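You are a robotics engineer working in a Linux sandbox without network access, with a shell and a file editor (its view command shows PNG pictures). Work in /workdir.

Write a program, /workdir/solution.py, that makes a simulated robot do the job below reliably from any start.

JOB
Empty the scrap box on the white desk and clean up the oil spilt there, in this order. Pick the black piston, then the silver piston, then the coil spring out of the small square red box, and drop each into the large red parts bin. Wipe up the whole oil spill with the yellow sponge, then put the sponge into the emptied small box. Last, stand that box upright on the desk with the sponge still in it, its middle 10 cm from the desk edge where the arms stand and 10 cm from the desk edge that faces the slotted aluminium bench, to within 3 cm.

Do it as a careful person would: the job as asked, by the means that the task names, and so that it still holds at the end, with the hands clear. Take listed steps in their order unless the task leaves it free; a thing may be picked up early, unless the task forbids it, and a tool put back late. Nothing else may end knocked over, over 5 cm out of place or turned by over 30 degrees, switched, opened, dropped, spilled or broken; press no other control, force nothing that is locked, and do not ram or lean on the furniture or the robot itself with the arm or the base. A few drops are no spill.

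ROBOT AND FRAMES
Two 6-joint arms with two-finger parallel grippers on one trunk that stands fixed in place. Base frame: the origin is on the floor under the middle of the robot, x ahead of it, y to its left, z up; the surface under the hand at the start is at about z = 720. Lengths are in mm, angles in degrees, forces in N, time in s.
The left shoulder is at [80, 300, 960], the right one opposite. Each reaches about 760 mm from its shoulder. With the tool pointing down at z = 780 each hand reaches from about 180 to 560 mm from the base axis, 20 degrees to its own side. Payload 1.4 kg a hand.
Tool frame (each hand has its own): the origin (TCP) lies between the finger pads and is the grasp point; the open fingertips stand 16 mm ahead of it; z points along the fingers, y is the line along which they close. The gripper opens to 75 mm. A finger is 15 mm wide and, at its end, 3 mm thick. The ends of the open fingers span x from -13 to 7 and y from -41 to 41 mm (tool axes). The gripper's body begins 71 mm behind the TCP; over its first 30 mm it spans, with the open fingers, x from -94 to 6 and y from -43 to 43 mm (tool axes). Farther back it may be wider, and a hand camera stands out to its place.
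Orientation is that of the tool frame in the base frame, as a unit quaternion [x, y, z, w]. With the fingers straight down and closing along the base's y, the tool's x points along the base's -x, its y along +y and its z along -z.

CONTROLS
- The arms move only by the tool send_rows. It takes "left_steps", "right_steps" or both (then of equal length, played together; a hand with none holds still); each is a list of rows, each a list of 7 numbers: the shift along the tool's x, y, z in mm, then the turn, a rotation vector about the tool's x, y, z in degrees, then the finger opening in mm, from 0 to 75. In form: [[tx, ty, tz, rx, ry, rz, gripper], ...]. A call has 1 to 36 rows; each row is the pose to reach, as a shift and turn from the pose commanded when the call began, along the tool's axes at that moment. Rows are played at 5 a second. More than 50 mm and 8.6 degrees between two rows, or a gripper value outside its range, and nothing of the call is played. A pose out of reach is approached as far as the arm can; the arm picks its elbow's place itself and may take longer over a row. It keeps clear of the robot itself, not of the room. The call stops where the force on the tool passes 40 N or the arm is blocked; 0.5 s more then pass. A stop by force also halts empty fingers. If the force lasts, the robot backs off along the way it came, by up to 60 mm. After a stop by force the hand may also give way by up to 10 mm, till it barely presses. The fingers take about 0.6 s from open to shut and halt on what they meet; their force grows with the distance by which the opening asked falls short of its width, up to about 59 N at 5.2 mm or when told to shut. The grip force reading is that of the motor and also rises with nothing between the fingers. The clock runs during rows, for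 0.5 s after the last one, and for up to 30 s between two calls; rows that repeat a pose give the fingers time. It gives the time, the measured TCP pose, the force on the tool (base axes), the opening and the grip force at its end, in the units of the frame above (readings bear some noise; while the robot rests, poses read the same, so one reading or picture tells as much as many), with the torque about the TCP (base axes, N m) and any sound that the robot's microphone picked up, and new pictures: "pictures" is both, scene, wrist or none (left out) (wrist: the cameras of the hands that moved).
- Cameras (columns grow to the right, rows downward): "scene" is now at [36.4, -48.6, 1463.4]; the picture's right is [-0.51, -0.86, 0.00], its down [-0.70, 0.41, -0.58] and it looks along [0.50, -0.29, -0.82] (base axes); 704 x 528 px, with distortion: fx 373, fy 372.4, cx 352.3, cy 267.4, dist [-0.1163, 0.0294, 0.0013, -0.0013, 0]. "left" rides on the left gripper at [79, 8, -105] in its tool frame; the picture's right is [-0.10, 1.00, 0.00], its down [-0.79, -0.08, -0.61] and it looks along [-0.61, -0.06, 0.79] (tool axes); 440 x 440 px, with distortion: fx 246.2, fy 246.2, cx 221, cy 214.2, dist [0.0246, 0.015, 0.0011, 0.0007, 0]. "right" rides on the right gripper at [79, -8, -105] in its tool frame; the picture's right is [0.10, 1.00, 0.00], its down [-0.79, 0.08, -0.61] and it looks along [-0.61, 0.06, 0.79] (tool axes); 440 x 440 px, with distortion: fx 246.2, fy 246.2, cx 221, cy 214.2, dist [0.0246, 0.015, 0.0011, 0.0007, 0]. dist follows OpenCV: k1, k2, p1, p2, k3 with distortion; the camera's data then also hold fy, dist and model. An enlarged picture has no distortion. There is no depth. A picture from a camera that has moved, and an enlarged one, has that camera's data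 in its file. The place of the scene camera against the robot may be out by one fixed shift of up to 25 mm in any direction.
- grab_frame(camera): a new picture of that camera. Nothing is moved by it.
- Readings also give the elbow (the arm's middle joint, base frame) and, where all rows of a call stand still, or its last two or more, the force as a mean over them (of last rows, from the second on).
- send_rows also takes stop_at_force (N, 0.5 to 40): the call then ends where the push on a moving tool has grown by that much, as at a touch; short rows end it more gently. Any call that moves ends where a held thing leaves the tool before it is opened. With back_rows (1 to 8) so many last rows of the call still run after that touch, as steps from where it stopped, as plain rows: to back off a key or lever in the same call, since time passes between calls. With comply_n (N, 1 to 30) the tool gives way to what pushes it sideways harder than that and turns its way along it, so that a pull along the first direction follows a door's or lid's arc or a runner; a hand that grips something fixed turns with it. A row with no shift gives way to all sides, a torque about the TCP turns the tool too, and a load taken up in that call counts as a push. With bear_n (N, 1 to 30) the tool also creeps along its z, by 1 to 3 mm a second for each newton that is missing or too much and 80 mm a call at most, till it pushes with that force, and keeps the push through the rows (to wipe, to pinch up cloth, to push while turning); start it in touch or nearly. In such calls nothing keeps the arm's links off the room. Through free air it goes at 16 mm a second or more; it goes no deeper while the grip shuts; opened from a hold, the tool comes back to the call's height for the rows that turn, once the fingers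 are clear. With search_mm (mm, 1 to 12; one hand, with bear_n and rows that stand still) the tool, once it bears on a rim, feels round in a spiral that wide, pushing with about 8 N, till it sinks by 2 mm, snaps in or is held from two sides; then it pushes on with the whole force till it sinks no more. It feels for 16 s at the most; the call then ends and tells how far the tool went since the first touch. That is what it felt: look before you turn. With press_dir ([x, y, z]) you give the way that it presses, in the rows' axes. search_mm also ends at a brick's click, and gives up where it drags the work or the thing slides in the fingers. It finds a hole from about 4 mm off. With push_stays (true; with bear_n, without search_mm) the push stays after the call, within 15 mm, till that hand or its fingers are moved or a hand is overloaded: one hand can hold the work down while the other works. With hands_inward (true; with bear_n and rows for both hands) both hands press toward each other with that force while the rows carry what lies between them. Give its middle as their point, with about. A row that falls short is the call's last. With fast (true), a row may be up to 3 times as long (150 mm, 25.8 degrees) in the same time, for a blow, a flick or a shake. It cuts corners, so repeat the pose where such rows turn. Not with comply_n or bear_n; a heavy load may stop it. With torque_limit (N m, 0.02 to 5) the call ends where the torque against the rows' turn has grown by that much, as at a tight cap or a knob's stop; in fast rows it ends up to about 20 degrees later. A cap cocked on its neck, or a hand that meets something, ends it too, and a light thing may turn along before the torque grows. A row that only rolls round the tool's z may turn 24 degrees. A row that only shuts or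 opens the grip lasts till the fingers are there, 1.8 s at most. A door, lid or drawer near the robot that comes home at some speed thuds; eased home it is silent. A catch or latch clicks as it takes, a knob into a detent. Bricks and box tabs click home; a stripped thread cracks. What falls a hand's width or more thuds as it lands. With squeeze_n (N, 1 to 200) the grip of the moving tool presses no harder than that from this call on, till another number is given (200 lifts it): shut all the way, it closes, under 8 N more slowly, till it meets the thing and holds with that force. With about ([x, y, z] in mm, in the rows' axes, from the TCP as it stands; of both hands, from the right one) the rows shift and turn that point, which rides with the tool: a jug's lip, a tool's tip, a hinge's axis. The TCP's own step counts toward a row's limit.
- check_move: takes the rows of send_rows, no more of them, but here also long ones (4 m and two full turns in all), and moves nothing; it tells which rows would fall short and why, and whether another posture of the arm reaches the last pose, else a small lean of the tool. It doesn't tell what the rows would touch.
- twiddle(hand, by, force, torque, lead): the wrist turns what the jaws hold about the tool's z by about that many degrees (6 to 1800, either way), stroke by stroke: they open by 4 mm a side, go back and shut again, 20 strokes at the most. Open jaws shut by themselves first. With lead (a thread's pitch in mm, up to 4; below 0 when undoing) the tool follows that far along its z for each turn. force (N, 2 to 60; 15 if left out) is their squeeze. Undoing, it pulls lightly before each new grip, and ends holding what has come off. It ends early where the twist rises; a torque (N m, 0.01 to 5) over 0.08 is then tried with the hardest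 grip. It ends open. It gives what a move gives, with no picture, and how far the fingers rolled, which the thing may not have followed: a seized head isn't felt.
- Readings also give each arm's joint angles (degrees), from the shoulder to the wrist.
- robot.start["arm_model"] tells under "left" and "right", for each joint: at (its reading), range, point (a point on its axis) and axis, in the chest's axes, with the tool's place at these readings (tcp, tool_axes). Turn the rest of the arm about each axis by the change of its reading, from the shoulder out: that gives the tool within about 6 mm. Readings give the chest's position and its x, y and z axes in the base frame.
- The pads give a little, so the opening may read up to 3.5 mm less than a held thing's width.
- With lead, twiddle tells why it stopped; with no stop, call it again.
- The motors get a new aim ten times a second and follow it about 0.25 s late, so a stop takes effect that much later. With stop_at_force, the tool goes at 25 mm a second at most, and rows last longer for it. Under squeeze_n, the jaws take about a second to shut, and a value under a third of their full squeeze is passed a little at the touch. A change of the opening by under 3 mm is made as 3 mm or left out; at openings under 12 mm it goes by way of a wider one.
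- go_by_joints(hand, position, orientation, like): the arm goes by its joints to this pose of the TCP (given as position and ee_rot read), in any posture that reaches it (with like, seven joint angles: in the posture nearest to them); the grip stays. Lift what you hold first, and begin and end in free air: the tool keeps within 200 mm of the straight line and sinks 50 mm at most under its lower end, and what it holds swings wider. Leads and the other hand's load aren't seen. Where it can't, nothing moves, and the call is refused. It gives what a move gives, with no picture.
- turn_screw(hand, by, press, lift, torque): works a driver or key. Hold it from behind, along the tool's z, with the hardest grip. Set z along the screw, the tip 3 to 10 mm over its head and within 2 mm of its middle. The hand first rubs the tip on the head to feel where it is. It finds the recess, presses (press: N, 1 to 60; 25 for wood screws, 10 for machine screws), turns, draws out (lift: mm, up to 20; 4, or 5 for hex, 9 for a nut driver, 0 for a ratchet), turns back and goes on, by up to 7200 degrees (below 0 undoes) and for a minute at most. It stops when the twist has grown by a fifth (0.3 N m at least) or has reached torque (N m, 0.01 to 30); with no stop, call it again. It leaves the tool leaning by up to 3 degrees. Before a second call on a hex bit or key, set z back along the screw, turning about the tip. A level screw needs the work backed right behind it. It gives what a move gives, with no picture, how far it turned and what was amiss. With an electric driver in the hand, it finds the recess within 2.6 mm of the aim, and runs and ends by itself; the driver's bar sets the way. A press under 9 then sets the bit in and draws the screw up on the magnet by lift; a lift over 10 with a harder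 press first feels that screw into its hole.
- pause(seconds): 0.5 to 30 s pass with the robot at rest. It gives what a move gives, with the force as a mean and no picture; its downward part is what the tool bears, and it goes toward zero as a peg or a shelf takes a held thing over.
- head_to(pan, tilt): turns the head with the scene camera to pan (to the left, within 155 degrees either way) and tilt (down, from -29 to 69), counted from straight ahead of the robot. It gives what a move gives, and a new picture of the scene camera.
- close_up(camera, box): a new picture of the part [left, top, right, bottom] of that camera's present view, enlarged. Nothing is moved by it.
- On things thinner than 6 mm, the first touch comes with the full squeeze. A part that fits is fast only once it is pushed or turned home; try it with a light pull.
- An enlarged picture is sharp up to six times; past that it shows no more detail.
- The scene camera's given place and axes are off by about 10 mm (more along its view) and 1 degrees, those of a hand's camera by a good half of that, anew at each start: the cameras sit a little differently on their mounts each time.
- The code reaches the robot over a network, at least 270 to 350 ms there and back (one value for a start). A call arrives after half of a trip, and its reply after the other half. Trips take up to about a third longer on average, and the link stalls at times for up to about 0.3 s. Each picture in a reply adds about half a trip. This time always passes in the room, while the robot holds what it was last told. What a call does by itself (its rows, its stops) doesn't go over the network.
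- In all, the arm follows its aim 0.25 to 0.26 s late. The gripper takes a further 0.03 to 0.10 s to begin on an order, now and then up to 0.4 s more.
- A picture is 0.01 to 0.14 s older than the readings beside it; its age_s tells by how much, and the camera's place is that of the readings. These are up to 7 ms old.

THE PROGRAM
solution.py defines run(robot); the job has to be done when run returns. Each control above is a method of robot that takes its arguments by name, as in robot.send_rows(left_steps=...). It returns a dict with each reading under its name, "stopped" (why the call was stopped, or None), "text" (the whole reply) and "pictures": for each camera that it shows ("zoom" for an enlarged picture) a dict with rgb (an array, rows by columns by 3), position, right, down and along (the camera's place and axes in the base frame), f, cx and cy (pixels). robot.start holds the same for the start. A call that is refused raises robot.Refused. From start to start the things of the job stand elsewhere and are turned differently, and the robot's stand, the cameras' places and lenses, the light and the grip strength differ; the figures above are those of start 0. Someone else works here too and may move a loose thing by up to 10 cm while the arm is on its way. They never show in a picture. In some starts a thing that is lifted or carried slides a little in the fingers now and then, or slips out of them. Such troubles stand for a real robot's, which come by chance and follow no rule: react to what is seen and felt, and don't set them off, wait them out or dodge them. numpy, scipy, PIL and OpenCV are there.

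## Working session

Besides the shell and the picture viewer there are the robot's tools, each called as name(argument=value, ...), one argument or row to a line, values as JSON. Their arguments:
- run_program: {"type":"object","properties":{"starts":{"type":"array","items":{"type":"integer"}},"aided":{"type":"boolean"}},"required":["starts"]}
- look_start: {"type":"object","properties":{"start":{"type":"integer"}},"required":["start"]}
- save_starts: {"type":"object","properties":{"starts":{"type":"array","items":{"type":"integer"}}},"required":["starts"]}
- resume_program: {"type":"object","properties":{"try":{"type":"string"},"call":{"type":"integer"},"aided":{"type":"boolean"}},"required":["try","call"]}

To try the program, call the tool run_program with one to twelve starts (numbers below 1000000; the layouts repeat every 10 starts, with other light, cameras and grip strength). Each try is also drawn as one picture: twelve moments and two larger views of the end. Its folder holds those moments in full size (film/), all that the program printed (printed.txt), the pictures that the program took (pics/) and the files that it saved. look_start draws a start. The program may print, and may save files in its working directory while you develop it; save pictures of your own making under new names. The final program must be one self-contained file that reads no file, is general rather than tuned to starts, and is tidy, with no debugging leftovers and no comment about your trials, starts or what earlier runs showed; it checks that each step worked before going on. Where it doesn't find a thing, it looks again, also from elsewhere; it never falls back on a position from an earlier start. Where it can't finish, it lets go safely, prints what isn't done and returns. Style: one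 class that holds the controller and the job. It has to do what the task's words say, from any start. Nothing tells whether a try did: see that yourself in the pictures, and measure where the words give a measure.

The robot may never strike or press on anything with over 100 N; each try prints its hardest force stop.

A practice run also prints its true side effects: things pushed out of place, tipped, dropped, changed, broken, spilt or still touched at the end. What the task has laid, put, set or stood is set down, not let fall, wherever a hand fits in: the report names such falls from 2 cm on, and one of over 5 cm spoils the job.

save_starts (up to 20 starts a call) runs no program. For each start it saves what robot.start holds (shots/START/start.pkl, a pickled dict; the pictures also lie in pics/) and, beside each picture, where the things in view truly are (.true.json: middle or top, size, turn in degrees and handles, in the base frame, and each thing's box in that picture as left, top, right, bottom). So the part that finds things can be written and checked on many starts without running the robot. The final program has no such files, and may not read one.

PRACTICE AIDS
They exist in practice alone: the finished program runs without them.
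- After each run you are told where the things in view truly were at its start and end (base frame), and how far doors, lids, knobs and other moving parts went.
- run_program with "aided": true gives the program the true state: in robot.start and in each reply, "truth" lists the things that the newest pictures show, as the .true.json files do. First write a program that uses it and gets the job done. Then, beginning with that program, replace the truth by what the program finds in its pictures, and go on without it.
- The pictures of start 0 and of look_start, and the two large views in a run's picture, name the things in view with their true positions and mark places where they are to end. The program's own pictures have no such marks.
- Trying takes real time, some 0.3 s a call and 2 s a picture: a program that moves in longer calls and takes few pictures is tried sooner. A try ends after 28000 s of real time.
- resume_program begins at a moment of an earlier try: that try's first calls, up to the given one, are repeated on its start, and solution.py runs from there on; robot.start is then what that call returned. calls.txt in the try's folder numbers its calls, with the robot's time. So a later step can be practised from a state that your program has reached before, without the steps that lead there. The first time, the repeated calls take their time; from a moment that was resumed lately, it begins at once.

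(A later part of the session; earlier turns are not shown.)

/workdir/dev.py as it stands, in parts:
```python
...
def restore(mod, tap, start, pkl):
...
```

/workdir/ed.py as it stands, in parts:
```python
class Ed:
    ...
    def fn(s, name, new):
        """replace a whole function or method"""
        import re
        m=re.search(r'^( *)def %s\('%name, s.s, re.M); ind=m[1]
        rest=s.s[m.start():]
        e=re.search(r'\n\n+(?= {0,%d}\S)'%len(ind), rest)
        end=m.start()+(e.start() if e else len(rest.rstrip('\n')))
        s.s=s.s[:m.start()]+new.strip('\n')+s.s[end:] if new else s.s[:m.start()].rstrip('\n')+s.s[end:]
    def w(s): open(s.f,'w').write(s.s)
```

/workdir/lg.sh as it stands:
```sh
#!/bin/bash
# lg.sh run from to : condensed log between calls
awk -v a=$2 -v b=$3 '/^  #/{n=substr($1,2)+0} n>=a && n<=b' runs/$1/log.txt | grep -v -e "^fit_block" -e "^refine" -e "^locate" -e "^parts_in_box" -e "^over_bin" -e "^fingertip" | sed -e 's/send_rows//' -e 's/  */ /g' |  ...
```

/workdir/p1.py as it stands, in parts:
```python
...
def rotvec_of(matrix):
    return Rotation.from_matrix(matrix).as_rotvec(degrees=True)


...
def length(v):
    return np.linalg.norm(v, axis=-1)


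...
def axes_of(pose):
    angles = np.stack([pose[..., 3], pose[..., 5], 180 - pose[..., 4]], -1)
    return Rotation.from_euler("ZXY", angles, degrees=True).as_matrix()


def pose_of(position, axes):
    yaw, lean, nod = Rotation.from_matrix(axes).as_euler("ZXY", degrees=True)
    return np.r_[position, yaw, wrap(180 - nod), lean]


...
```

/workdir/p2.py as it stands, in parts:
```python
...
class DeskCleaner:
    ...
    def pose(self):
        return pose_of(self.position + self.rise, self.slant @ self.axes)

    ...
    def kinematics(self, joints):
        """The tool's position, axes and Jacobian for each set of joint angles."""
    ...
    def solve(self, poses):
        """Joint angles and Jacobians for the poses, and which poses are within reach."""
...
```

run_program(
  starts=[1,6,8,9,10,11,12,13,14,17],
  aided=true,
)

```text
start 1: the program ran to its end; ended at 340 s after 130 calls; force stops 0; side effects: none; picture: runs/010_start1/film.png
truly, at the start (base frame, mm): large piston middle [332.0, -252.0, 735.0], turned 78.0 degrees; parts bin middle [645.0, -135.0, 782.0], turned 74.0 degrees; small piston middle [307.0, -213.0, 735.0], turned 77.0 degrees; coil spring middle [300.0, -245.0, 732.0], turned 78.0 degrees; sponge middle [320.0, -120.0, 731.0]; reject box middle [320.0, -233.0, 740.0], turned 78.0 degrees; white desk top [520.0, -100.0, 720.0], turned -180.0 degrees; space bar middle [551.0, -470.0, 744.0], slid to -0.0 (shut 0.0, open 2.0); wide-bore barrel middle [324.0, 664.0, 816.0], turned 116.0 degrees; narrow-bore barrel middle [380.0, 664.0, 816.0], turned 79.0 degrees; cap pusher middle [655.0, 467.0, 840.0], slid to 0.0 (shut 0.0, open 74.0); sticky note middle [476.0, -609.0, 744.0], turned -89.0 degrees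; wide-bore barrel middle [436.0, 664.0, 816.0], turned 42.0 degrees
truly, at the end (base frame, mm): large piston middle [749.0, -125.0, 731.0], turned -99.0 degrees; parts bin middle [645.0, -135.0, 782.0], turned 74.0 degrees; small piston middle [688.0, -124.0, 730.0], turned 83.0 degrees; coil spring middle [680.0, -155.0, 732.0], turned -46.0 degrees; sponge middle [360.0, -17.0, 735.0]; reject box middle [362.0, -13.0, 740.0], turned 72.0 degrees; white desk top [520.0, -100.0, 720.0], turned -180.0 degrees; space bar middle [551.0, -470.0, 744.0], slid to -0.0 (shut 0.0, open 2.0); sticky note middle [476.0, -609.0, 744.0], turned -89.0 degrees; laptop middle [569.0, -495.0, 736.0], turned -93.0 degrees; enter key middle [585.0, -599.0, 744.0], slid to -0.0 (shut 0.0, open 2.0); escape key middle [654.0, -353.0, 744.0], slid to -0.0 (shut 0.0, open 2.0); cap pusher middle [655.0, 467.0, 840.0], slid to 0.0 (shut 0.0, open 74.0)
truly, parts that move: space bar slides from 0 (shut) to 2 (open) mm: -0 at the start, -0 to -0 on the way, -0 at the end; cap pusher slides from 0 (shut) to 74 (open) mm: 0 at the start, 0 to 0 on the way, 0 at the end; enter key slides from 0 (shut) to 2 (open) mm: -0 at the start, -0 to -0 on the way, -0 at the end; escape key slides from 0 (shut) to 2 (open) mm: -0 at the start, -0 to -0 on the way, -0 at the end; laptop lid turns from 0 (shut) to 130 (open) degrees: 112 at the start, 112 to 112 on the way, 112 at the end
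The job is done.

start 6: the program ran to its end; ended at 344 s after 136 calls; force stops 0; side effects: none; picture: runs/010_start6/film.png
truly, at the start (base frame, mm): large piston middle [488.0, -324.0, 735.0], turned 127.0 degrees; parts bin middle [693.0, -255.0, 782.0], turned 1.0 degrees; small piston middle [442.0, -317.0, 735.0], turned 126.0 degrees; sponge middle [370.0, -220.0, 731.0]; reject box middle [466.0, -321.0, 740.0], turned 127.0 degrees; white desk top [570.0, -200.0, 720.0], turned -180.0 degrees; wide-bore barrel middle [374.0, 564.0, 816.0], turned 116.0 degrees; narrow-bore barrel middle [430.0, 564.0, 816.0], turned 79.0 degrees; wide-bore barrel middle [486.0, 564.0, 816.0], turned 42.0 degrees; wide-bore barrel middle [374.0, 620.0, 816.0], turned 5.0 degrees; narrow-bore barrel middle [430.0, 620.0, 816.0], turned -32.0 degrees; barrel tray middle [430.0, 620.0, 805.0], turned -180.0 degrees; wide-bore barrel middle [486.0, 620.0, 816.0], turned -69.0 degrees; cap pusher middle [705.0, 367.0, 840.0], slid to 0.0 (shut 0.0, open 74.0)
truly, at the end (base frame, mm): parts bin middle [693.0, -255.0, 782.0], turned 1.0 degrees; sponge middle [406.0, -110.0, 735.0]; reject box middle [406.0, -110.0, 740.0], turned 119.0 degrees; white desk top [570.0, -200.0, 720.0], turned -180.0 degrees; wide-bore barrel middle [374.0, 564.0, 816.0], turned 116.0 degrees; narrow-bore barrel middle [430.0, 564.0, 816.0], turned 79.0 degrees; wide-bore barrel middle [486.0, 564.0, 816.0], turned 42.0 degrees; wide-bore barrel middle [374.0, 620.0, 816.0], turned 5.0 degrees; space bar middle [601.0, -570.0, 744.0], slid to -0.0 (shut 0.0, open 2.0); narrow-bore barrel middle [430.0, 620.0, 816.0], turned -32.0 degrees; barrel tray middle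 [430.0, 620.0, 805.0], turned -180.0 degrees; sticky note middle [526.0, -709.0, 744.0], turned -89.0 degrees; wide-bore barrel middle [486.0, 620.0, 816.0], turned -69.0 degrees; laptop middle [619.0, -595.0, 736.0], turned -93.0 degrees; wide-bore barrel middle [374.0, 676.0, 816.0], turned -106.0 degrees; cap pusher middle [705.0, 367.0, 840.0], slid to 0.0 (shut 0.0, open 74.0)
truly, parts that move: cap pusher slides from 0 (shut) to 74 (open) mm: 0 at the start, 0 to 0 on the way, 0 at the end; space bar slides from 0 (shut) to 2 (open) mm: -0 at the start, -0 to -0 on the way, -0 at the end; escape key slides from 0 (shut) to 2 (open) mm: -0 at the start, -0 to -0 on the way, -0 at the end; enter key slides from 0 (shut) to 2 (open) mm: -0 at the start, -0 to -0 on the way, -0 at the end; laptop lid turns from 0 (shut) to 130 (open) degrees: 112 at the start, 112 to 112 on the way, 112 at the end
The job is done.

start 8: the program ran to its end; ended at 342 s after 139 calls; force stops 0; side effects: none; picture: runs/010_start8/film.png
truly, at the start (base frame, mm): large piston middle [445.0, -304.0, 735.0], turned 81.0 degrees; parts bin middle [743.0, -130.0, 782.0], turned 147.0 degrees; small piston middle [418.0, -266.0, 735.0], turned 81.0 degrees; coil spring middle [413.0, -299.0, 732.0], turned 81.0 degrees; sponge middle [420.0, -170.0, 731.0]; reject box middle [432.0, -286.0, 740.0], turned 81.0 degrees; white desk top [620.0, -150.0, 720.0], turned -180.0 degrees; space bar middle [651.0, -520.0, 744.0], slid to -0.0 (shut 0.0, open 2.0); network cable middle [636.0, -78.0, 727.0]; escape key middle [754.0, -403.0, 744.0], slid to -0.0 (shut 0.0, open 2.0); laptop middle [669.0, -545.0, 736.0], turned -93.0 degrees
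truly, at the end (base frame, mm): parts bin middle [743.0, -130.0, 782.0], turned 147.0 degrees; sponge middle [456.0, -68.0, 735.0]; reject box middle [455.0, -73.0, 740.0], turned 73.0 degrees; white desk top [620.0, -150.0, 720.0], turned -180.0 degrees; cap pusher middle [755.0, 417.0, 840.0], slid to 0.0 (shut 0.0, open 74.0); space bar middle [651.0, -520.0, 744.0], slid to -0.0 (shut 0.0, open 2.0); sticky note middle [576.0, -659.0, 744.0], turned -89.0 degrees
truly, parts that move: space bar slides from 0 (shut) to 2 (open) mm: -0 at the start, -0 to -0 on the way, -0 at the end; escape key slides from 0 (shut) to 2 (open) mm: -0 at the start, -0 to -0 on the way, -0 at the end; cap pusher slides from 0 (shut) to 74 (open) mm: 0 at the start, 0 to 0 on the way, 0 at the end; enter key slides from 0 (shut) to 2 (open) mm: -0 at the start, -0 to -0 on the way, -0 at the end; laptop lid turns from 0 (shut) to 130 (open) degrees: 112 at the start, 112 to 112 on the way, 112 at the end
The job is done.

start 9: the program ran to its end; ended at 339 s after 135 calls; force stops 0; side effects: none; picture: runs/010_start9/film.png
truly, at the start (base frame, mm): large piston middle [310.0, -360.0, 735.0], turned -41.0 degrees; parts bin middle [635.0, -175.0, 782.0], turned 139.0 degrees; small piston middle [357.0, -358.0, 735.0], turned -42.0 degrees; coil spring middle [332.0, -336.0, 732.0], turned -41.0 degrees; sponge middle [320.0, -220.0, 731.0]; reject box middle [333.0, -359.0, 740.0], turned -41.0 degrees; white desk top [520.0, -200.0, 720.0], turned -180.0 degrees; wide-bore barrel middle [324.0, 564.0, 816.0], turned 116.0 degrees; narrow-bore barrel middle [380.0, 564.0, 816.0], turned 79.0 degrees; wide-bore barrel middle [436.0, 564.0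, 816.0], turned 42.0 degrees; cap pusher middle [655.0, 367.0, 840.0], slid to 0.0 (shut 0.0, open 74.0); wide-bore barrel middle [324.0, 620.0, 816.0], turned 5.0 degrees; narrow-bore barrel middle [380.0, 620.0, 816.0], turned -32.0 degrees; barrel tray middle [380.0, 620.0, 805.0], turned -180.0 degrees
truly, at the end (base frame, mm): large piston middle [673.0, -209.0, 731.0], turned 120.0 degrees; parts bin middle [635.0, -175.0, 782.0], turned 139.0 degrees; sponge middle [372.0, -124.0, 735.0]; reject box middle [370.0, -123.0, 740.0], turned -44.0 degrees; white desk top [520.0, -200.0, 720.0], turned -180.0 degrees; space bar middle [551.0, -570.0, 744.0], slid to -0.0 (shut 0.0, open 2.0); wide-bore barrel middle [324.0, 564.0, 816.0], turned 116.0 degrees; narrow-bore barrel middle [380.0, 564.0, 816.0], turned 79.0 degrees; laptop middle [569.0, -595.0, 736.0], turned -93.0 degrees; sticky note middle [476.0, -709.0, 744.0], turned -89.0 degrees; wide-bore barrel middle [436.0, 564.0, 816.0], turned 42.0 degrees; escape key middle [654.0, -453.0, 744.0], slid to -0.0 (shut 0.0, open 2.0); cap pusher middle [655.0, 367.0, 840.0], slid to 0.0 (shut 0.0, open 74.0); hex bolt middle [614.0, -238.0, 728.0], turned -78.0 degrees; wide-bore barrel middle [324.0, 620.0, 816.0], turned 5.0 degrees; network cable middle [536.0, -128.0, 727.0]
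truly, parts that move: cap pusher slides from 0 (shut) to 74 (open) mm: 0 at the start, 0 to 0 on the way, 0 at the end; space bar slides from 0 (shut) to 2 (open) mm: -0 at the start, -0 to -0 on the way, -0 at the end; escape key slides from 0 (shut) to 2 (open) mm: -0 at the start, -0 to -0 on the way, -0 at the end; enter key slides from 0 (shut) to 2 (open) mm: -0 at the start, -0 to -0 on the way, -0 at the end; laptop lid turns from 0 (shut) to 130 (open) degrees: 112 at the start, 112 to 112 on the way, 112 at the end
The job is done.

start 10: the program ran to its end; ended at 351 s after 136 calls; force stops 0; side effects: none; picture: runs/010_start10/film.png
truly, at the start (base frame, mm): large piston middle [439.0, -233.0, 735.0], turned 163.0 degrees; parts bin middle [630.0, -119.0, 784.0], turned 93.0 degrees; small piston middle [398.0, -256.0, 735.0], turned 163.0 degrees; coil spring middle [429.0, -265.0, 732.0], turned 163.0 degrees; sponge middle [320.0, -170.0, 731.0]; reject box middle [419.0, -244.0, 740.0], turned 163.0 degrees; white desk top [520.0, -150.0, 720.0], turned 180.0 degrees; wide-bore barrel middle [324.0, 614.0, 816.0], turned 116.0 degrees; narrow-bore barrel middle [380.0, 614.0, 816.0], turned 79.0 degrees; wide-bore barrel middle [436.0, 614.0, 816.0], turned 42.0 degrees; cap pusher middle [655.0, 417.0, 840.0], slid to 0.0 (shut 0.0, open 74.0); wide-bore barrel middle [324.0, 670.0, 816.0], turned 5.0 degrees; network cable middle [535.0, -78.0, 727.0]; barrel tray middle [380.0, 670.0, 805.0], turned 180.0 degrees
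truly, at the end (base frame, mm): parts bin middle [631.0, -116.0, 783.0], turned 94.0 degrees; coil spring middle [642.0, -113.0, 732.0], turned -131.0 degrees; sponge middle [364.0, -70.0, 735.0]; reject box middle [366.0, -69.0, 740.0], turned 157.0 degrees; white desk top [520.0, -150.0, 720.0], turned 180.0 degrees; space bar middle [551.0, -520.0, 744.0], slid to -0.0 (shut 0.0, open 2.0); sticky note middle [475.0, -659.0, 744.0], turned -89.0 degrees; laptop middle [569.0, -545.0, 736.0], turned -93.0 degrees; narrow-bore barrel middle [380.0, 614.0, 816.0], turned 79.0 degrees; wide-bore barrel middle [436.0, 614.0, 816.0], turned 42.0 degrees; escape key middle [654.0, -404.0, 744.0], slid to -0.0 (shut 0.0, open 2.0); cap pusher middle [655.0, 417.0, 840.0], slid to 0.0 (shut 0.0, open 74.0); enter key middle [584.0, -650.0, 744.0], slid to -0.0 (shut 0.0, open 2.0); barrel tray middle [380.0, 670.0, 805.0], turned 180.0 degrees
truly, parts that move: cap pusher slides from 0 (shut) to 74 (open) mm: 0 at the start, 0 to 0 on the way, 0 at the end; space bar slides from 0 (shut) to 2 (open) mm: -0 at the start, -0 to -0 on the way, -0 at the end; escape key slides from 0 (shut) to 2 (open) mm: -0 at the start, -0 to -0 on the way, -0 at the end; enter key slides from 0 (shut) to 2 (open) mm: -0 at the start, -0 to -0 on the way, -0 at the end; laptop lid turns from 0 (shut) to 130 (open) degrees: 112.1 at the start, 112.1 to 112.1 on the way, 112.1 at the end
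The job is done.

start 11: the program ran to its end; ended at 164 s after 72 calls; force stops 0; side effects: none; picture: runs/010_start11/film.png
truly, at the start (base frame, mm): large piston middle [332.0, -252.0, 735.0], turned 77.0 degrees; parts bin middle [645.0, -135.0, 782.0], turned 74.0 degrees; small piston middle [307.0, -213.0, 735.0], turned 77.0 degrees; coil spring middle [300.0, -245.0, 732.0], turned 77.0 degrees; sponge middle [320.0, -120.0, 731.0]; reject box middle [320.0, -233.0, 740.0], turned 77.0 degrees; white desk top [520.0, -100.0, 720.0], turned 180.0 degrees; narrow-bore barrel middle [380.0, 664.0, 816.0], turned 79.0 degrees; cap pusher middle [655.0, 467.0, 840.0], slid to 0.0 (shut 0.0, open 74.0); space bar middle [551.0, -470.0, 744.0], slid to -0.0 (shut 0.0, open 2.0); wide-bore barrel middle [436.0, 664.0, 816.0], turned 42.0 degrees
truly, at the end (base frame, mm): large piston middle [758.0, -109.0, 735.0], turned 22.0 degrees; parts bin middle [645.0, -135.0, 782.0], turned 74.0 degrees; small piston middle [678.0, -94.0, 730.0], turned 86.0 degrees; coil spring middle [607.0, -178.0, 732.0], turned -45.0 degrees; sponge middle [320.0, -120.0, 731.0]; reject box middle [320.0, -234.0, 740.0], turned 78.0 degrees; white desk top [520.0, -100.0, 720.0], turned 180.0 degrees; hex bolt middle [579.0, -143.0, 728.0], turned -143.0 degrees; hex bolt middle [620.0, -154.0, 728.0], turned 83.0 degrees; hex bolt middle [593.0, -95.0, 728.0], turned -76.0 degrees; hex bolt middle [633.0, -106.0, 728.0], turned 150.0 degrees; hex bolt middle [660.0, -166.0, 728.0], turned -51.0 degrees; hex bolt middle [674.0, -117.0, 728.0], turned 16.0 degrees; network cable middle [535.0, -28.0, 727.0]; hex bolt middle [700.0, -177.0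, 728.0], turned 175.0 degrees; hex bolt middle [714.0, -129.0, 728.0], turned -118.0 degrees
truly, parts that move: cap pusher slides from 0 (shut) to 74 (open) mm: 0 at the start, 0 to 0 on the way, 0 at the end; space bar slides from 0 (shut) to 2 (open) mm: -0 at the start, -0 to -0 on the way, -0 at the end; enter key slides from 0 (shut) to 2 (open) mm: -0 at the start, -0 to -0 on the way, -0 at the end; escape key slides from 0 (shut) to 2 (open) mm: -0 at the start, -0 to -0 on the way, -0 at the end; laptop lid turns from 0 (shut) to 130 (open) degrees: 112 at the start, 112 to 112 on the way, 112 at the end
The arm could not be taken away: row 1 steps farther than a row can; nothing moved.
Stopped, as row 1 steps farther than a row can; nothing moved. Not done: wipe up the oil; put the sponge into the small box; stand the small box at the desk's corner.

start 12: the program ran to its end; ended at 350 s after 141 calls; force stops 0; side effects: none; picture: runs/010_start12/film.png
truly, at the start (base frame, mm): large piston middle [436.0, -215.0, 735.0], turned -144.0 degrees; parts bin middle [640.0, -61.0, 783.0], turned 22.0 degrees; small piston middle [429.0, -261.0, 735.0], turned -144.0 degrees; coil spring middle [456.0, -241.0, 732.0], turned -144.0 degrees; sponge middle [370.0, -170.0, 731.0]; reject box middle [433.0, -237.0, 740.0], turned -144.0 degrees; white desk top [570.0, -150.0, 720.0], turned -180.0 degrees; space bar middle [601.0, -520.0, 744.0], slid to -0.0 (shut 0.0, open 2.0); network cable middle [587.0, -77.0, 727.0]; escape key middle [704.0, -403.0, 744.0], slid to -0.0 (shut 0.0, open 2.0); laptop middle [619.0, -545.0, 736.0], turned -93.0 degrees; barrel tray middle [430.0, 670.0, 805.0], turned -180.0 degrees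; hex bolt middle [672.0, -73.0, 729.0], turned -35.0 degrees; hex bolt middle [655.0, -33.0, 729.0], turned 99.0 degrees; sticky note middle [526.0, -659.0, 744.0], turned -89.0 degrees; enter key middle [635.0, -649.0, 744.0], slid to -0.0 (shut 0.0, open 2.0)
truly, at the end (base frame, mm): parts bin middle [640.0, -61.0, 783.0], turned 22.0 degrees; small piston middle [674.0, -43.0, 731.0], turned 44.0 degrees; sponge middle [410.0, -72.0, 735.0]; reject box middle [410.0, -72.0, 740.0], turned -144.0 degrees; white desk top [570.0, -150.0, 720.0], turned -180.0 degrees; barrel tray middle [430.0, 670.0, 805.0], turned -180.0 degrees; space bar middle [601.0, -520.0, 744.0], slid to -0.0 (shut 0.0, open 2.0); sticky note middle [526.0, -659.0, 744.0], turned -89.0 degrees; hex bolt middle [639.0, 5.0, 728.0], turned -128.0 degrees; laptop middle [619.0, -545.0, 736.0], turned -93.0 degrees; large piston middle [838.0, 268.0, 828.0], turned -180.0 degrees; small piston middle [838.0, 242.0, 828.0], turned -180.0 degrees; network cable middle [587.0, -77.0, 727.0]
truly, parts that move: space bar slides from 0 (shut) to 2 (open) mm: -0 at the start, -0 to -0 on the way, -0 at the end; escape key slides from 0 (shut) to 2 (open) mm: -0 at the start, -0 to -0 on the way, -0 at the end; enter key slides from 0 (shut) to 2 (open) mm: -0 at the start, -0 to -0 on the way, -0 at the end; laptop lid turns from 0 (shut) to 130 (open) degrees: 112 at the start, 112 to 112 on the way, 112 at the end
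The job is done.

start 13: the program ran to its end; ended at 374 s after 153 calls; force stops 0; side effects: none; picture: runs/010_start13/film.png
truly, at the start (base frame, mm): large piston middle [509.0, -269.0, 735.0], turned -102.0 degrees; parts bin middle [762.0, -130.0, 782.0], turned 14.0 degrees; small piston middle [534.0, -308.0, 735.0], turned -102.0 degrees; coil spring middle [541.0, -276.0, 732.0], turned -102.0 degrees; sponge middle [420.0, -220.0, 731.0]; reject box middle [521.0, -288.0, 740.0], turned -102.0 degrees; white desk top [620.0, -200.0, 720.0], turned -180.0 degrees; wide-bore barrel middle [424.0, 564.0, 816.0], turned 116.0 degrees; narrow-bore barrel middle [480.0, 564.0, 816.0], turned 79.0 degrees; wide-bore barrel middle [536.0, 564.0, 816.0], turned 42.0 degrees; network cable middle [636.0, -128.0, 727.0]; barrel tray middle [480.0, 620.0, 805.0], turned -180.0 degrees; cap pusher middle [755.0, 367.0, 840.0], slid to 0.0 (shut 0.0, open 74.0); space bar middle [651.0, -570.0, 744.0], slid to -0.0 (shut 0.0, open 2.0); laptop middle [669.0, -595.0, 736.0], turned -93.0 degrees
truly, at the end (base frame, mm): parts bin middle [762.0, -130.0, 782.0], turned 14.0 degrees; sponge middle [459.0, -121.0, 735.0]; reject box middle [460.0, -121.0, 740.0], turned -97.0 degrees; white desk top [620.0, -200.0, 720.0], turned -180.0 degrees; wide-bore barrel middle [424.0, 564.0, 816.0], turned 116.0 degrees; narrow-bore barrel middle [480.0, 564.0, 816.0], turned 79.0 degrees; wide-bore barrel middle [536.0, 564.0, 816.0], turned 42.0 degrees; air shut-off valve middle [203.0, 545.0, 911.0], turned to 90.0 degrees (shut 0.0, open 90.0); narrow-bore barrel middle [480.0, 620.0, 816.0], turned -32.0 degrees; barrel tray middle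 [480.0, 620.0, 805.0], turned -180.0 degrees; wide-bore barrel middle [536.0, 620.0, 816.0], turned -69.0 degrees; cap pusher middle [755.0, 367.0, 840.0], slid to 0.0 (shut 0.0, open 74.0); wide-bore barrel middle [536.0, 676.0, 816.0], turned -180.0 degrees; space bar middle [651.0, -570.0, 744.0], slid to -0.0 (shut 0.0, open 2.0)
truly, parts that move: cap pusher slides from 0 (shut) to 74 (open) mm: 0 at the start, 0 to 0 on the way, 0 at the end; space bar slides from 0 (shut) to 2 (open) mm: -0 at the start, -0 to -0 on the way, -0 at the end; air shut-off valve turns from 0 (shut) to 90 (open) degrees: 90 at the start, 90 to 90 on the way, 90 at the end; escape key slides from 0 (shut) to 2 (open) mm: -0 at the start, -0 to -0 on the way, -0 at the end; enter key slides from 0 (shut) to 2 (open) mm: -0 at the start, -0 to -0 on the way, -0 at the end
The job is done.

start 14: the program ran to its end; ended at 336 s after 130 calls; force stops 0; side effects: none; picture: runs/010_start14/film.png
truly, at the start (base frame, mm): large piston middle [348.0, -223.0, 735.0], turned -173.0 degrees; parts bin middle [622.0, -133.0, 784.0], turned -141.0 degrees; small piston middle [319.0, -260.0, 735.0], turned -173.0 degrees; coil spring middle [352.0, -256.0, 732.0], turned -173.0 degrees; sponge middle [320.0, -170.0, 731.0]; reject box middle [334.0, -241.0, 740.0], turned -173.0 degrees; white desk top [520.0, -150.0, 720.0], turned 180.0 degrees; wide-bore barrel middle [324.0, 614.0, 816.0], turned 116.0 degrees; narrow-bore barrel middle [380.0, 614.0, 816.0], turned 79.0 degrees; wide-bore barrel middle [436.0, 614.0, 816.0], turned 42.0 degrees; cap pusher middle [655.0, 417.0, 840.0], slid to 0.0 (shut 0.0, open 74.0); narrow-bore barrel middle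 [380.0, 670.0, 816.0], turned -32.0 degrees; barrel tray middle [380.0, 670.0, 805.0], turned 180.0 degrees
truly, at the end (base frame, mm): large piston middle [677.0, -118.0, 733.0], turned -133.0 degrees; parts bin middle [622.0, -133.0, 784.0], turned -141.0 degrees; small piston middle [594.0, -119.0, 733.0], turned -128.0 degrees; coil spring middle [640.0, -90.0, 734.0], turned -80.0 degrees; sponge middle [354.0, -68.0, 735.0]; reject box middle [353.0, -70.0, 740.0], turned -172.0 degrees; white desk top [520.0, -150.0, 720.0], turned 180.0 degrees; space bar middle [551.0, -520.0, 744.0], slid to -0.0 (shut 0.0, open 2.0); sticky note middle [475.0, -659.0, 744.0], turned -89.0 degrees; laptop middle [569.0, -545.0, 736.0], turned -93.0 degrees; wide-bore barrel middle [436.0, 614.0, 816.0], turned 42.0 degrees; escape key middle [654.0, -404.0, 744.0], slid to -0.0 (shut 0.0, open 2.0); cap pusher middle [655.0, 417.0, 840.0], slid to 0.0 (shut 0.0, open 74.0); enter key middle [584.0, -650.0, 744.0], slid to -0.0 (shut 0.0, open 2.0); barrel tray middle [380.0, 670.0, 805.0], turned 180.0 degrees
truly, parts that move: cap pusher slides from 0 (shut) to 74 (open) mm: 0 at the start, 0 to 0 on the way, 0 at the end; space bar slides from 0 (shut) to 2 (open) mm: -0 at the start, -0 to -0 on the way, -0 at the end; escape key slides from 0 (shut) to 2 (open) mm: -0 at the start, -0 to -0 on the way, -0 at the end; enter key slides from 0 (shut) to 2 (open) mm: -0 at the start, -0 to -0 on the way, -0 at the end; laptop lid turns from 0 (shut) to 130 (open) degrees: 112 at the start, 112 to 112 on the way, 112 at the end
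The job is done.

start 17: the program ran to its end; ended at 350 s after 134 calls; force stops 0; side effects: none; picture: runs/010_start17/film.png
truly, at the start (base frame, mm): large piston middle [326.0, -243.0, 735.0], turned 74.0 degrees; parts bin middle [654.0, -112.0, 782.0], turned -8.0 degrees; small piston middle [303.0, -202.0, 735.0], turned 74.0 degrees; coil spring middle [294.0, -234.0, 732.0], turned 74.0 degrees; sponge middle [320.0, -120.0, 731.0]; reject box middle [315.0, -223.0, 740.0], turned 74.0 degrees; white desk top [520.0, -100.0, 720.0], turned -180.0 degrees; space bar middle [551.0, -470.0, 744.0], slid to -0.0 (shut 0.0, open 2.0); escape key middle [654.0, -353.0, 744.0], slid to -0.0 (shut 0.0, open 2.0); laptop middle [569.0, -495.0, 736.0], turned -93.0 degrees; hex bolt middle [669.0, -180.0, 728.0], turned 160.0 degrees; network cable middle [536.0, -28.0, 727.0]; small piston middle [788.0, 292.0, 828.0], turned -180.0 degrees; large piston middle [788.0, 318.0, 828.0], turned -180.0 degrees; laptop lid middle [740.0, -516.0, 865.0], turned to 112.0 degrees (shut 0.0, open 130.0); small piston middle [814.0, 292.0, 828.0], turned -180.0 degrees
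truly, at the end (base frame, mm): parts bin middle [654.0, -112.0, 782.0], turned -8.0 degrees; sponge middle [361.0, -20.0, 735.0]; reject box middle [362.0, -17.0, 740.0], turned 75.0 degrees; white desk top [520.0, -100.0, 720.0], turned -180.0 degrees; space bar middle [551.0, -470.0, 744.0], slid to -0.0 (shut 0.0, open 2.0); sticky note middle [476.0, -609.0, 744.0], turned -89.0 degrees; laptop middle [569.0, -495.0, 736.0], turned -93.0 degrees; network cable middle [536.0, -28.0, 727.0]; small piston middle [788.0, 292.0, 828.0], turned -180.0 degrees; large piston middle [788.0, 318.0, 828.0], turned -180.0 degrees; enter key middle [585.0, -599.0, 744.0], slid to -0.0 (shut 0.0, open 2.0); escape key middle [654.0, -353.0, 744.0], slid to -0.0 (shut 0.0, open 2.0); small piston middle [814.0, 292.0, 828.0], turned -180.0 degrees; large piston middle [814.0, 318.0, 828.0], turned -180.0 degrees; barrel tray middle [380.0, 720.0, 805.0], turned -180.0 degrees; small piston middle [840.0, 292.0, 828.0], turned -180.0 degrees
truly, parts that move: space bar slides from 0 (shut) to 2 (open) mm: -0 at the start, -0 to -0 on the way, -0 at the end; escape key slides from 0 (shut) to 2 (open) mm: -0 at the start, -0 to -0 on the way, -0 at the end; laptop lid turns from 0 (shut) to 130 (open) degrees: 112 at the start, 112 to 112 on the way, 112 at the end; enter key slides from 0 (shut) to 2 (open) mm: -0 at the start, -0 to -0 on the way, -0 at the end
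The job is done.
```

```bash
cd /workdir; python3 summ.py runs/010*; ./lg.sh 010_start11 64 80 220; tail -5 runs/010_start11/calls.txt | cut -c1-400
```

```text
010_start1 130 P D P D P D STOP#82:left S W L B down
010_start10 136 P D P D P D STOP#85:left S MOVED#89:box[ 5. -6.  0.] W L B down
010_start11 70 P D P D P D
010_start12 141 P D P D MOVED#69:box[4. 2. 0.] P D S W L B down
010_start13 153 MOVED#17:silver piston[-28.  11.   0.] P D P D P D STOP#99:left S MOVED#114:box[-10. -11.   0.] W L B down
010_start14 130 P D P D P D MOVED#81:box[ 2. -4.  0.] S W L B down
010_start17 134 P D P D P D S W L B down
010_start6 136 P D P D P D S W L B down
010_start8 139 P D P D P D S W L B down
010_start9 135 P D P D P D S W L B down
 #64 close_up right [155, 90, 396, 330]
see_box True [ 319. -235.8 720. 78.8] rise 1.4 slant [-0.9 -1.6 0. ]
 #65 [10] t=152.4 p=[299.7, -245.0, 802.9] F=[0.6, 0.4, -3.2] w=14.3/21.2 
 TRUTH coil spring [ 300. -245. 794. 0. 14.] 75.0
 move to [ 300.2 -244.1 805. -2.1 -0.2 -14.2] err [-0.5 -0.9 -0.7 -0.1 -0.1 -0.1] True
leave_box() -> None
pick_part((coil spring, False, [ 301.7 -246.1 724. 0. ], 0.89, 0.85), (), True) -> True
plan_drop() -> [ 614.8 -127. 818.7 -14.7 35. 0. ]
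 #66 [29] t=158.7 p=[588.8, -136.0, 928.8] F=[1.6, -0.2, 1.3] w=14.3/21.1 
 TRUTH coil spring [ 598. -134. 932. 0. 30.] 66.0
 move to [ 614.8 -127. 899. -14.7 35. 0. ] err [-26. -9. 31.2 2. -5.5 -2. ] True
 #67 close_up scene [155, 129, 578, 447]
 TRUTH coil spring [ 592. -136. 921. 0. 28.] 66.0
bin_stays() -> True
 #68 [14] t=160.5 p=[584.6, -136.9, 922.1] F=[2.7, -0.1, 0.3] w=14.3/21.1 
 TRUTH coil spring [ 588. -137. 915. 0. 27.] 65.0
 move to [ 614.8 -127. 818.7 -14.7 35. 0. ] err [-30.2 -9.9 104.7 1.9 -6.7 -3. ] True
 #69 close_up scene [155, 129, 578, 447]
bin_stays() -> True
 #70 [2] t=162.5 p=[584.7, -136.9, 926.6] F=[-0.3, -0.6, -1.0] w=35.4/0.1 ['heard: thud']
 TRUTH coil spring [ 598. -169. 732. 0. 90.] 135.0
drop_into_bin() -> True
scrap_part(coil spring) -> None
withdraw() -> None
do_job() -> None
66 158.7 s send_rows
67 159.1 s close_up
68 160.5 s send_rows
69 160.8 s close_up
70 162.5 s send_rows
```

```bash
cd /workdir && cat > tmp/t3.py <<'EOF'
import sys,glob,re,pickle; sys.path.insert(0,'/workdir')
import dev
exec(open('p1.py').read()+open('p2.py').read())
np.set_printoptions(precision=2)
for f in sorted(glob.glob('runs/010_start11/v0[2-7]*.pkl')):
    s=pickle.load(open(f,'rb'))[1]
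    print(f[-8:], s['position'], s['joints'], s['lag'])
print(s['arm'].limits, s['arm'].at)
EOF
python3 tmp/t3.py; grep -A8 "^plan_drop" runs/010_start11/log.txt | grep -v TRUTH | cut -c1-200
```

```text
v020.pkl [ 329.16 -253.01  763.48] [ 19.1  23.  133.2  20.1  92.3 -58. ] [-0.09  0.58  0.27 -0.4  -0.26 -0.41]
v024.pkl [ 331.47 -252.52  763.57] [ 18.8  22.9 133.1  19.8  91.9 -58.8] [-0.02 -0.36 -0.37  0.21 -0.17 -0.17]
v027.pkl [ 634.3 -138.3  898.3] [15.5 58.2 40.7 46.3 89.2  0.6] [ 0.17  1.   -1.16  0.35  0.19  0.39]
v029.pkl [ 632.1 -138.8  841.2] [15.5 58.8 52.2 34.9 89.4  0.9] [ 0.15  0.84 -0.39 -0.18 -0.31  0.26]
v034.pkl [ 334.98 -214.05  801.81] [ 16.4  26.  115.8  38.7  88.9   1.9] [-0.21  0.7  -0.4  -0.07 -0.22 -0.38]
v037.pkl [ 304.6  -218.1   790.27] [ 10.2  21.1 127.7  30.5  82.7  21.3] [-0.21 -0.33  0.09 -0.21 -0.38  0.3 ]
v039.pkl [ 304.56 -217.82  765.24] [ 10.   25.3 129.4  24.1  82.2  21.4] [-0.06  0.58  0.3  -0.35 -0.26  0.26]
v043.pkl [ 305.18 -215.38  764.6 ] [ 10.9  25.4 129.3  23.9  82.9  21.8] [ 0.19 -0.58 -0.33  0.24  0.18  0.27]
v046.pkl [ 634.5 -137.1  900.1] [15.4 60.  36.4 49.5 88.8  1. ] [-0.16 -0.03  1.87 -1.78 -0.1  -0.37]
v048.pkl [ 634.2 -138.7  845.5] [15.4 59.  51.1 35.6 89.2  0.8] [-0.04  0.79  0.21 -0.26  0.17 -0.24]
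v052.pkl [ 336.32 -214.23  802.89] [ 16.1  25.9 115.6  38.8  88.5   1.4] [ 0.02  0.66 -0.39  0.01  0.   -0.14]
v057.pkl [ 301.91 -239.06  790.27] [ 18.1  25.4 122.   38.9 101.4  21.1] [ 0.02 -0.45  0.32 -0.12  0.41  0.29]
v060.pkl [ 298.2  -240.22  758.97] [ 18.2  30.4 124.   32.3 101.7  21.4] [ 0.02  0.63  0.19 -0.16 -0.29  0.06]
v064.pkl [ 300.24 -244.09  760.42] [ 17.6  30.1 124.1  32.2 101.9  20.3] [-0.07 -0.54 -0.1   0.02  0.16 -0.25]
v067.pkl [ 588.8 -136.   928.8] [ 19.8  65.1  17.   74.6 105.6  28.9] [  0.61   0.07   6.75 -13.37   2.55   1.87]
v069.pkl [ 584.6 -136.9  922.1] [ 19.9  64.6  19.2  74.4 105.8  28.9] [  0.52   8.57  10.7  -25.68   2.41   1.65]
[[-143.  168.]
 [ -83.  113.]
 [  36.  170.]
 [ -83.   83.]
 [   7.  173.]
 [-113.  113.]] [ 4.61 -0.73 92.85 87.72 89.7   4.63]
plan_drop() -> [ 634.  -137.9  843.7   15.3   35.     0. ]
  #26 send_rows[34] t=64.2 p=[634.3, -138.3, 898.3] F=[-2.0, -1.6, 1.0] w=6.5/36.1 
 move to [ 634.  -137.9  899.    15.3   35.     0. ] err [ 0.3 -0.4  2.5  0.1  0.5 -0.1] True
  #27 close_up scene [155, 129, 578, 447]
bin_stays() -> True
  #28 send_rows[10] t=67.7 p=[632.1, -138.8, 841.2] F=[-2.3, -0.6, 1.7] w=6.5/35.9 
 move to [ 634.  -137.9  843.7   15.3   35.     0. ] err [-1.9 -0.9  0.7 -0.1 -0.1 -0.1] True
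--
plan_drop() -> [ 634.  -137.9  843.7   15.3   35.     0. ]
  #45 send_rows[31] t=110.0 p=[634.5, -137.1, 900.1] F=[3.9, 1.5, 0.5] w=6.8/26.5 
 move to [ 634.  -137.9  899.    15.3   35.     0. ] err [ 0.5  0.8  2.9  0.  -0.2  0.3] True
  #46 close_up scene [155, 129, 578, 447]
bin_stays() -> True
  #47 send_rows[10] t=113.5 p=[634.2, -138.7, 845.5] F=[-5.6, -0.5, 0.9] w=6.8/26.1 
 move to [ 634.  -137.9  843.7   15.3   35.     0. ] err [ 0.2 -0.8  3.5  0.   0.3 -0.2] True
--
plan_drop() -> [ 614.8 -127.   818.7  -14.7   35.     0. ]
  #66 send_rows[29] t=158.7 p=[588.8, -136.0, 928.8] F=[1.6, -0.2, 1.3] w=14.3/21.1 
 move to [ 614.8 -127.   899.   -14.7   35.     0. ] err [-26.   -9.   31.2   2.   -5.5  -2. ] True
  #67 close_up scene [155, 129, 578, 447]
bin_stays() -> True
  #68 send_rows[14] t=160.5 p=[584.6, -136.9, 922.1] F=[2.7, -0.1, 0.3] w=14.3/21.1 
```

View /workdir/runs/010_start11/film.png

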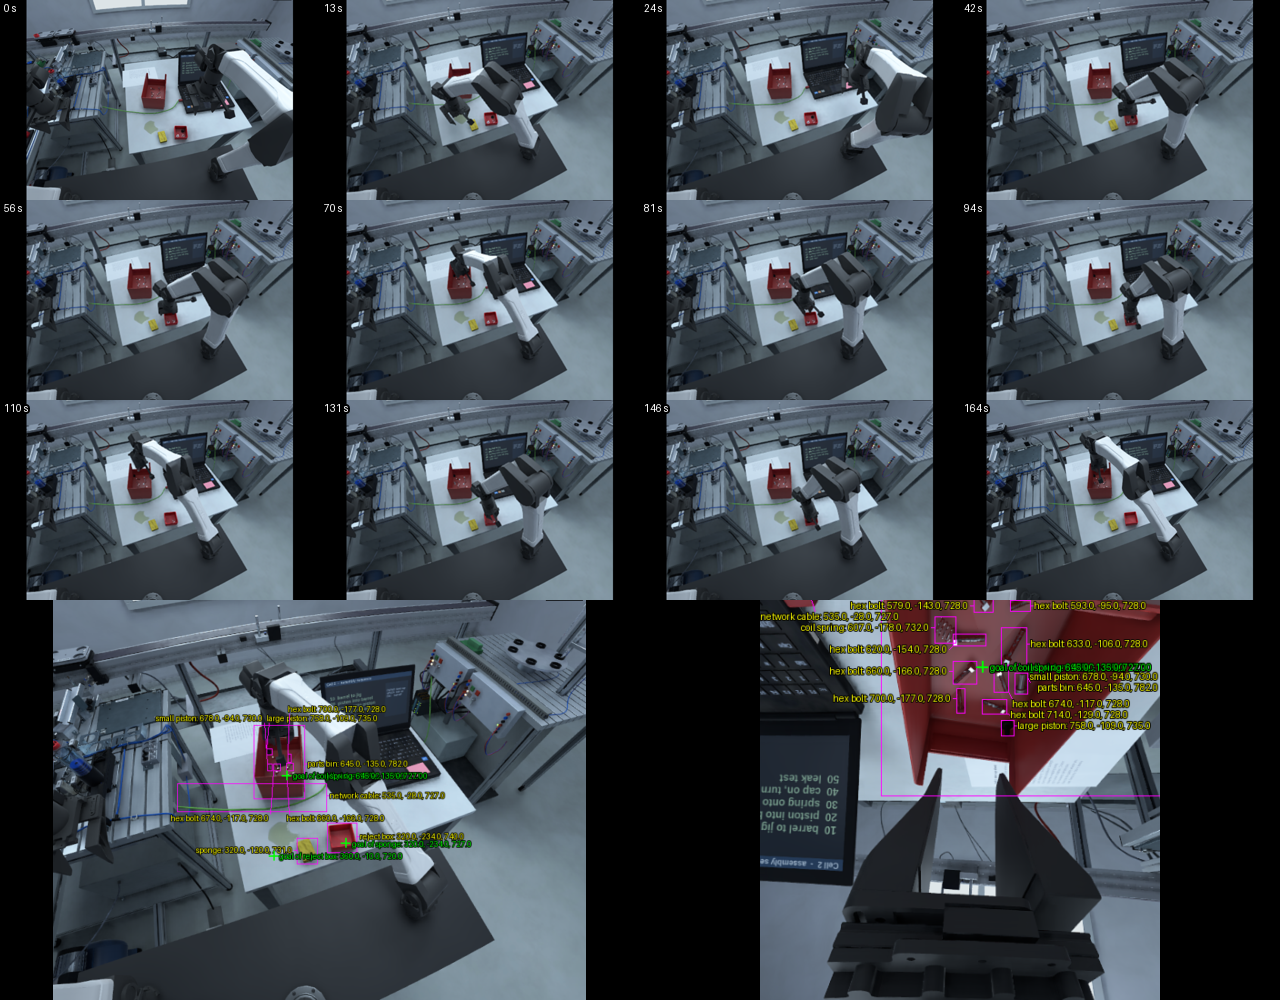

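```bash
cd /workdir && cat ed.py && grep -n "self.solve" p2.py && python3 - <<'EOF'
from ed import Ed
e=Ed('p2.py')
e.fn('solve','''    def solve(self, poses):
        """The joint angles that come nearest to each pose, and by how much they miss it."""
        position, axes = poses[:, :3] - self.rise, self.slant.T @ axes_of(poses)
        low, high = np.minimum(self.arm.limits[:, 0], self.joints), np.maximum(self.arm.limits[:, 1], self.joints)
        joints, weight = np.tile(self.arm.at.clip(low, high), (len(poses), 1)), np.array([1, 1, 1, 4, 4, 4.0])
        for _ in range(16):
            tcp, tool, jacobian = self.kinematics(joints)
            error = np.c_[position - tcp, rotvec_of(axes @ tool.transpose(0, 2, 1))] * weight
            pull = jacobian.transpose(0, 2, 1) * weight
            free = np.where((pull @ error[..., None])[..., 0] > 0, joints < high, joints > low)
            pull *= free[..., None]
            step = np.linalg.solve(pull @ pull.transpose(0, 2, 1) + 0.02 * np.eye(6), pull @ error[..., None])[..., 0]
            joints = np.clip(joints + step * 20 / np.maximum(abs(step).max(1, keepdims=True), 20), low, high)
        return joints, length(error)
''')
e.w()
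EOF
cat > tmp/t4.py <<'EOF'
import sys,glob,re,pickle; sys.path.insert(0,'/workdir')
import dev
exec(open('p1.py').read()+open('p2.py').read())
job=dev.restore(globals(),None,11,'runs/010_start11/v064.pkl')
print(job.joints, job.solve(job.pose[None]))
for a,b in (([500,-127,899,-14.7,35,0],[700,-127,1000,-14.7,35,0]),([300,-300,900,0,0,0],[300,-300,1150,0,0,0]),([300,-300,800,0,20,0],[100,-300,760,0,40,0])):
  P=np.linspace(a,b,12)
  j,m=job.solve(P); t,ax,_=job.kinematics(j)
  for p,q,mm,tt,aa in zip(P,j,m,t,ax): print(p,q,round(mm,1),pose_of(tt+job.rise,job.slant@aa)-p)
EOF
python3 tmp/t4.py
```

```text
class Ed:
    def __init__(s, f): s.f=f; s.s=open(f).read()
    def r(s, a, b):
        assert s.s.count(a)==1, (s.s.count(a), a); s.s=s.s.replace(a,b)
    def fn(s, name, new):
        """replace a whole function or method"""
        import re
        m=re.search(r'^( *)def %s\('%name, s.s, re.M); ind=m[1]
        rest=s.s[m.start():]
        e=re.search(r'\n\n+(?= {0,%d}\S)'%len(ind), rest)
        end=m.start()+(e.start() if e else len(rest.rstrip('\n')))
        s.s=s.s[:m.start()]+new.strip('\n')+s.s[end:] if new else s.s[:m.start()].rstrip('\n')+s.s[end:]
    def w(s): open(s.f,'w').write(s.s)
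80:            fine = self.solve(poses[chunk])[2] & self.solve(poses[chunk] + lift * UP)[2]
112:            joints, jacobian, _ = self.solve(part)
152:            cost = length(np.diff(route[:, :3], axis=0)).sum() + 100 * cramped + 40 * (~self.solve(along)[2]).sum()
661:                fine = largest((room > -5) & (self.room(poses, self.width, "box") > 4) & self.on_desk(points, 22) & self.solve(poses)[2])
[ 17.6  30.1 124.1  32.2 101.9  20.3] (array([[ 17.6,  30.1, 124. ,  32.2, 101.9,  20.3]]), array([0.]))
[ 500.  -127.   899.   -14.7   35.     0. ] [ 25.6  29.9  88.2  35.2 110.4  35.6] 0.0 [ 0.  0. -0. -0.  0.  0.]
[ 518.2 -127.   908.2  -14.7   35.     0. ] [ 24.6  33.1  81.1  38.7 109.9  34.6] 0.0 [ 0. -0.  0. -0.  0. -0.]
[ 536.4 -127.   917.4  -14.7   35.     0. ] [ 23.7  36.7  73.3  42.6 109.5  33.7] 0.0 [-0.  0. -0.  0. -0. -0.]
[ 554.5 -127.   926.5  -14.7   35.     0. ] [ 22.8  40.8  64.3  47.2 109.1  32.9] 0.0 [-0. -0. -0.  0. -0.  0.]
[ 572.7 -127.   935.7  -14.7   35.     0. ] [ 22.   46.   53.4  52.7 108.7  32.1] 0.0 [-0. -0. -0.  0. -0. -0.]
[ 590.9 -127.   944.9  -14.7   35.     0. ] [ 21.2  53.3  38.2  60.4 108.3  31.4] 0.0 [-0. -0. -0.  0.  0. -0.]
[ 609.1 -127.   954.1  -14.7   35.     0. ] [ 20.5  62.9  36.   70.3 108.   30.7] 19.0 [-57.1 -21.3 -92.5   0.9 -14.4 -10.1]
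[ 627.3 -127.   963.3  -14.7   35.     0. ] [ 19.8  62.8  36.   70.5 107.6  29.7] 32.2 [ -74.8  -27.3 -100.8    1.3  -14.9  -10.2]
[ 645.5 -127.   972.5  -14.7   35.     0. ] [ 19.2  62.1  36.   68.6 107.2  28.6] 43.7 [ -83.2  -29.6 -103.9    1.5  -13.1   -8.8]
[ 663.6 -127.   981.6  -14.7   35.     0. ] [ 18.5  61.7  36.   66.5 106.8  27.6] 56.0 [ -91.1  -31.6 -108.7    1.7  -11.2   -7.5]
[ 681.8 -127.   990.8  -14.7   35.     0. ] [ 18.   53.9  36.   49.  106.4  26.1] 63.9 [-37.1 -13.4 -18.6   2.8  10.3   5. ]
[ 700.  -127.  1000.   -14.7   35.     0. ] [ 17.5  53.9  36.   46.3 106.1  25.2] 77.2 [-45.1 -15.7 -22.5   3.4  12.5   5.8]
[ 300. -300.  900.    0.    0.    0.] [ -0.5   7.3 116.1  58.2  89.   -0.6] 0.0 [ 0. -0.  0.  0.  0.  0.]
[ 300.  -300.   922.7    0.     0.     0. ] [ -0.5   5.8 112.4  63.4  89.   -0.6] 0.0 [-0. -0. -0.  0.  0.  0.]
[ 300.  -300.   945.5    0.     0.     0. ] [ -0.5   4.8 108.2  68.6  89.   -0.6] 0.0 [-0. -0. -0.  0.  0.  0.]
[ 300.  -300.   968.2    0.     0.     0. ] [ -0.5   4.2 103.7  73.8  89.   -0.6] 0.0 [-0. -0. -0. -0.  0.  0.]
[ 300.  -300.   990.9    0.     0.     0. ] [-0.5  4.1 98.6 78.9 89.  -0.6] 0.0 [-0.  0.  0. -0.  0.  0.]
[ 300.  -300.  1013.6    0.     0.     0. ] [-0.5  3.7 94.3 83.  89.  -0.5] 3.6 [-0.2  0.  -2.6 -0.   0.6 -0. ]
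[ 300.  -300.  1036.4    0.     0.     0. ] [-0.5  1.4 93.8 83.  89.  -0.5] 20.0 [ -0.4   0.2 -14.5  -0.    3.5  -0. ]
[ 300.  -300.  1059.1    0.     0.     0. ] [-0.5 -0.6 92.9 83.  89.  -0.4] 36.5 [  0.3   0.4 -26.2  -0.    6.3  -0. ]
[ 300.  -300.  1081.8    0.     0.     0. ] [-0.4 -2.4 91.8 83.  89.  -0.3] 52.7 [  1.5   0.6 -37.6  -0.    9.2  -0.1]
[ 300.  -300.  1104.5    0.     0.     0. ] [-0.4 -3.9 90.4 83.  89.  -0.2] 68.9 [  3.3   0.8 -48.6  -0.   12.2  -0.1]
[ 300.  -300.  1127.3    0.     0.     0. ] [-0.4 -5.3 88.8 83.  89.  -0.1] 84.8 [  5.5   1.  -59.   -0.   15.2  -0. ]
[ 300. -300. 1150.    0.    0.    0.] [-0.4 -6.5 87.  83.  89.  -0.1] 100.5 [  7.9   1.2 -69.   -0.   18.2  -0. ]
[ 300. -300.  800.    0.   20.    0.] [ -0.7   2.9 147.6  11.2  88.9  -0.3] 0.0 [ 0.  0.  0. -0.  0.  0.]
[ 281.8 -300.   796.4    0.    21.8    0. ] [ -0.8  -1.5 153.7   7.7  88.8  -0.4] 0.0 [ 0. -0. -0. -0.  0. -0.]
[ 263.6 -300.   792.7    0.    23.6    0. ] [ -0.9  -6.2 159.7   4.6  88.8  -0.4] 0.0 [-0.  0.  0. -0.  0.  0.]
[ 245.5 -300.   789.1    0.    25.5    0. ] [ -1.  -11.5 165.5   2.2  88.7  -0.5] 0.0 [-0.  0.  0. -0. -0.  0.]
[ 227.3 -300.   785.5    0.    27.3    0. ] [ -1.2 -16.9 170.    1.9  88.6  -0.7] 3.4 [ 2.  -0.1  1.4  0.  -0.6  0. ]
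[ 209.1 -300.   781.8    0.    29.1    0. ] [ -1.5 -20.5 170.    6.6  88.4  -1. ] 20.4 [11.5 -0.5  9.1  0.  -3.5  0.1]
[ 190.9 -300.   778.2    0.    30.9    0. ] [ -2.1 -25.4 170.   12.4  88.1  -1.5] 37.1 [19.9 -1.2 18.8  0.1 -6.3  0.2]
[ 172.7 -300.   774.5    0.    32.7    0. ] [ -3.3 -33.2 170.   20.7  87.4  -2.6] 53.2 [25.6 -2.4 32.   0.1 -8.5  0.4]
[ 154.5 -300.   770.9    0.    34.5    0. ] [ -7.  -53.4 170.   39.2  85.3  -5.9] 67.5 [18.2 -4.8 55.4  0.3 -8.3  0.8]
[ 136.4 -300.   767.3    0.    36.4    0. ] [-63.  -83.  170.   83.   59.7 -57.7] 72.1 [-22.3   8.1  62.8  -0.6  -3.6   5.9]
[ 118.2 -300.   763.6    0.    38.2    0. ] [-65.9 -83.  170.   83.   60.1 -60.5] 77.9 [-4.8  2.6 65.9 -1.1 -5.5  4.3]
[ 100. -300.  760.    0.   40.    0.] [ 72.4 -83.  170.   83.  120.6  70. ] 76.4 [14.5  9.9 69.7 -0.5 -6.3 -1.4]
```

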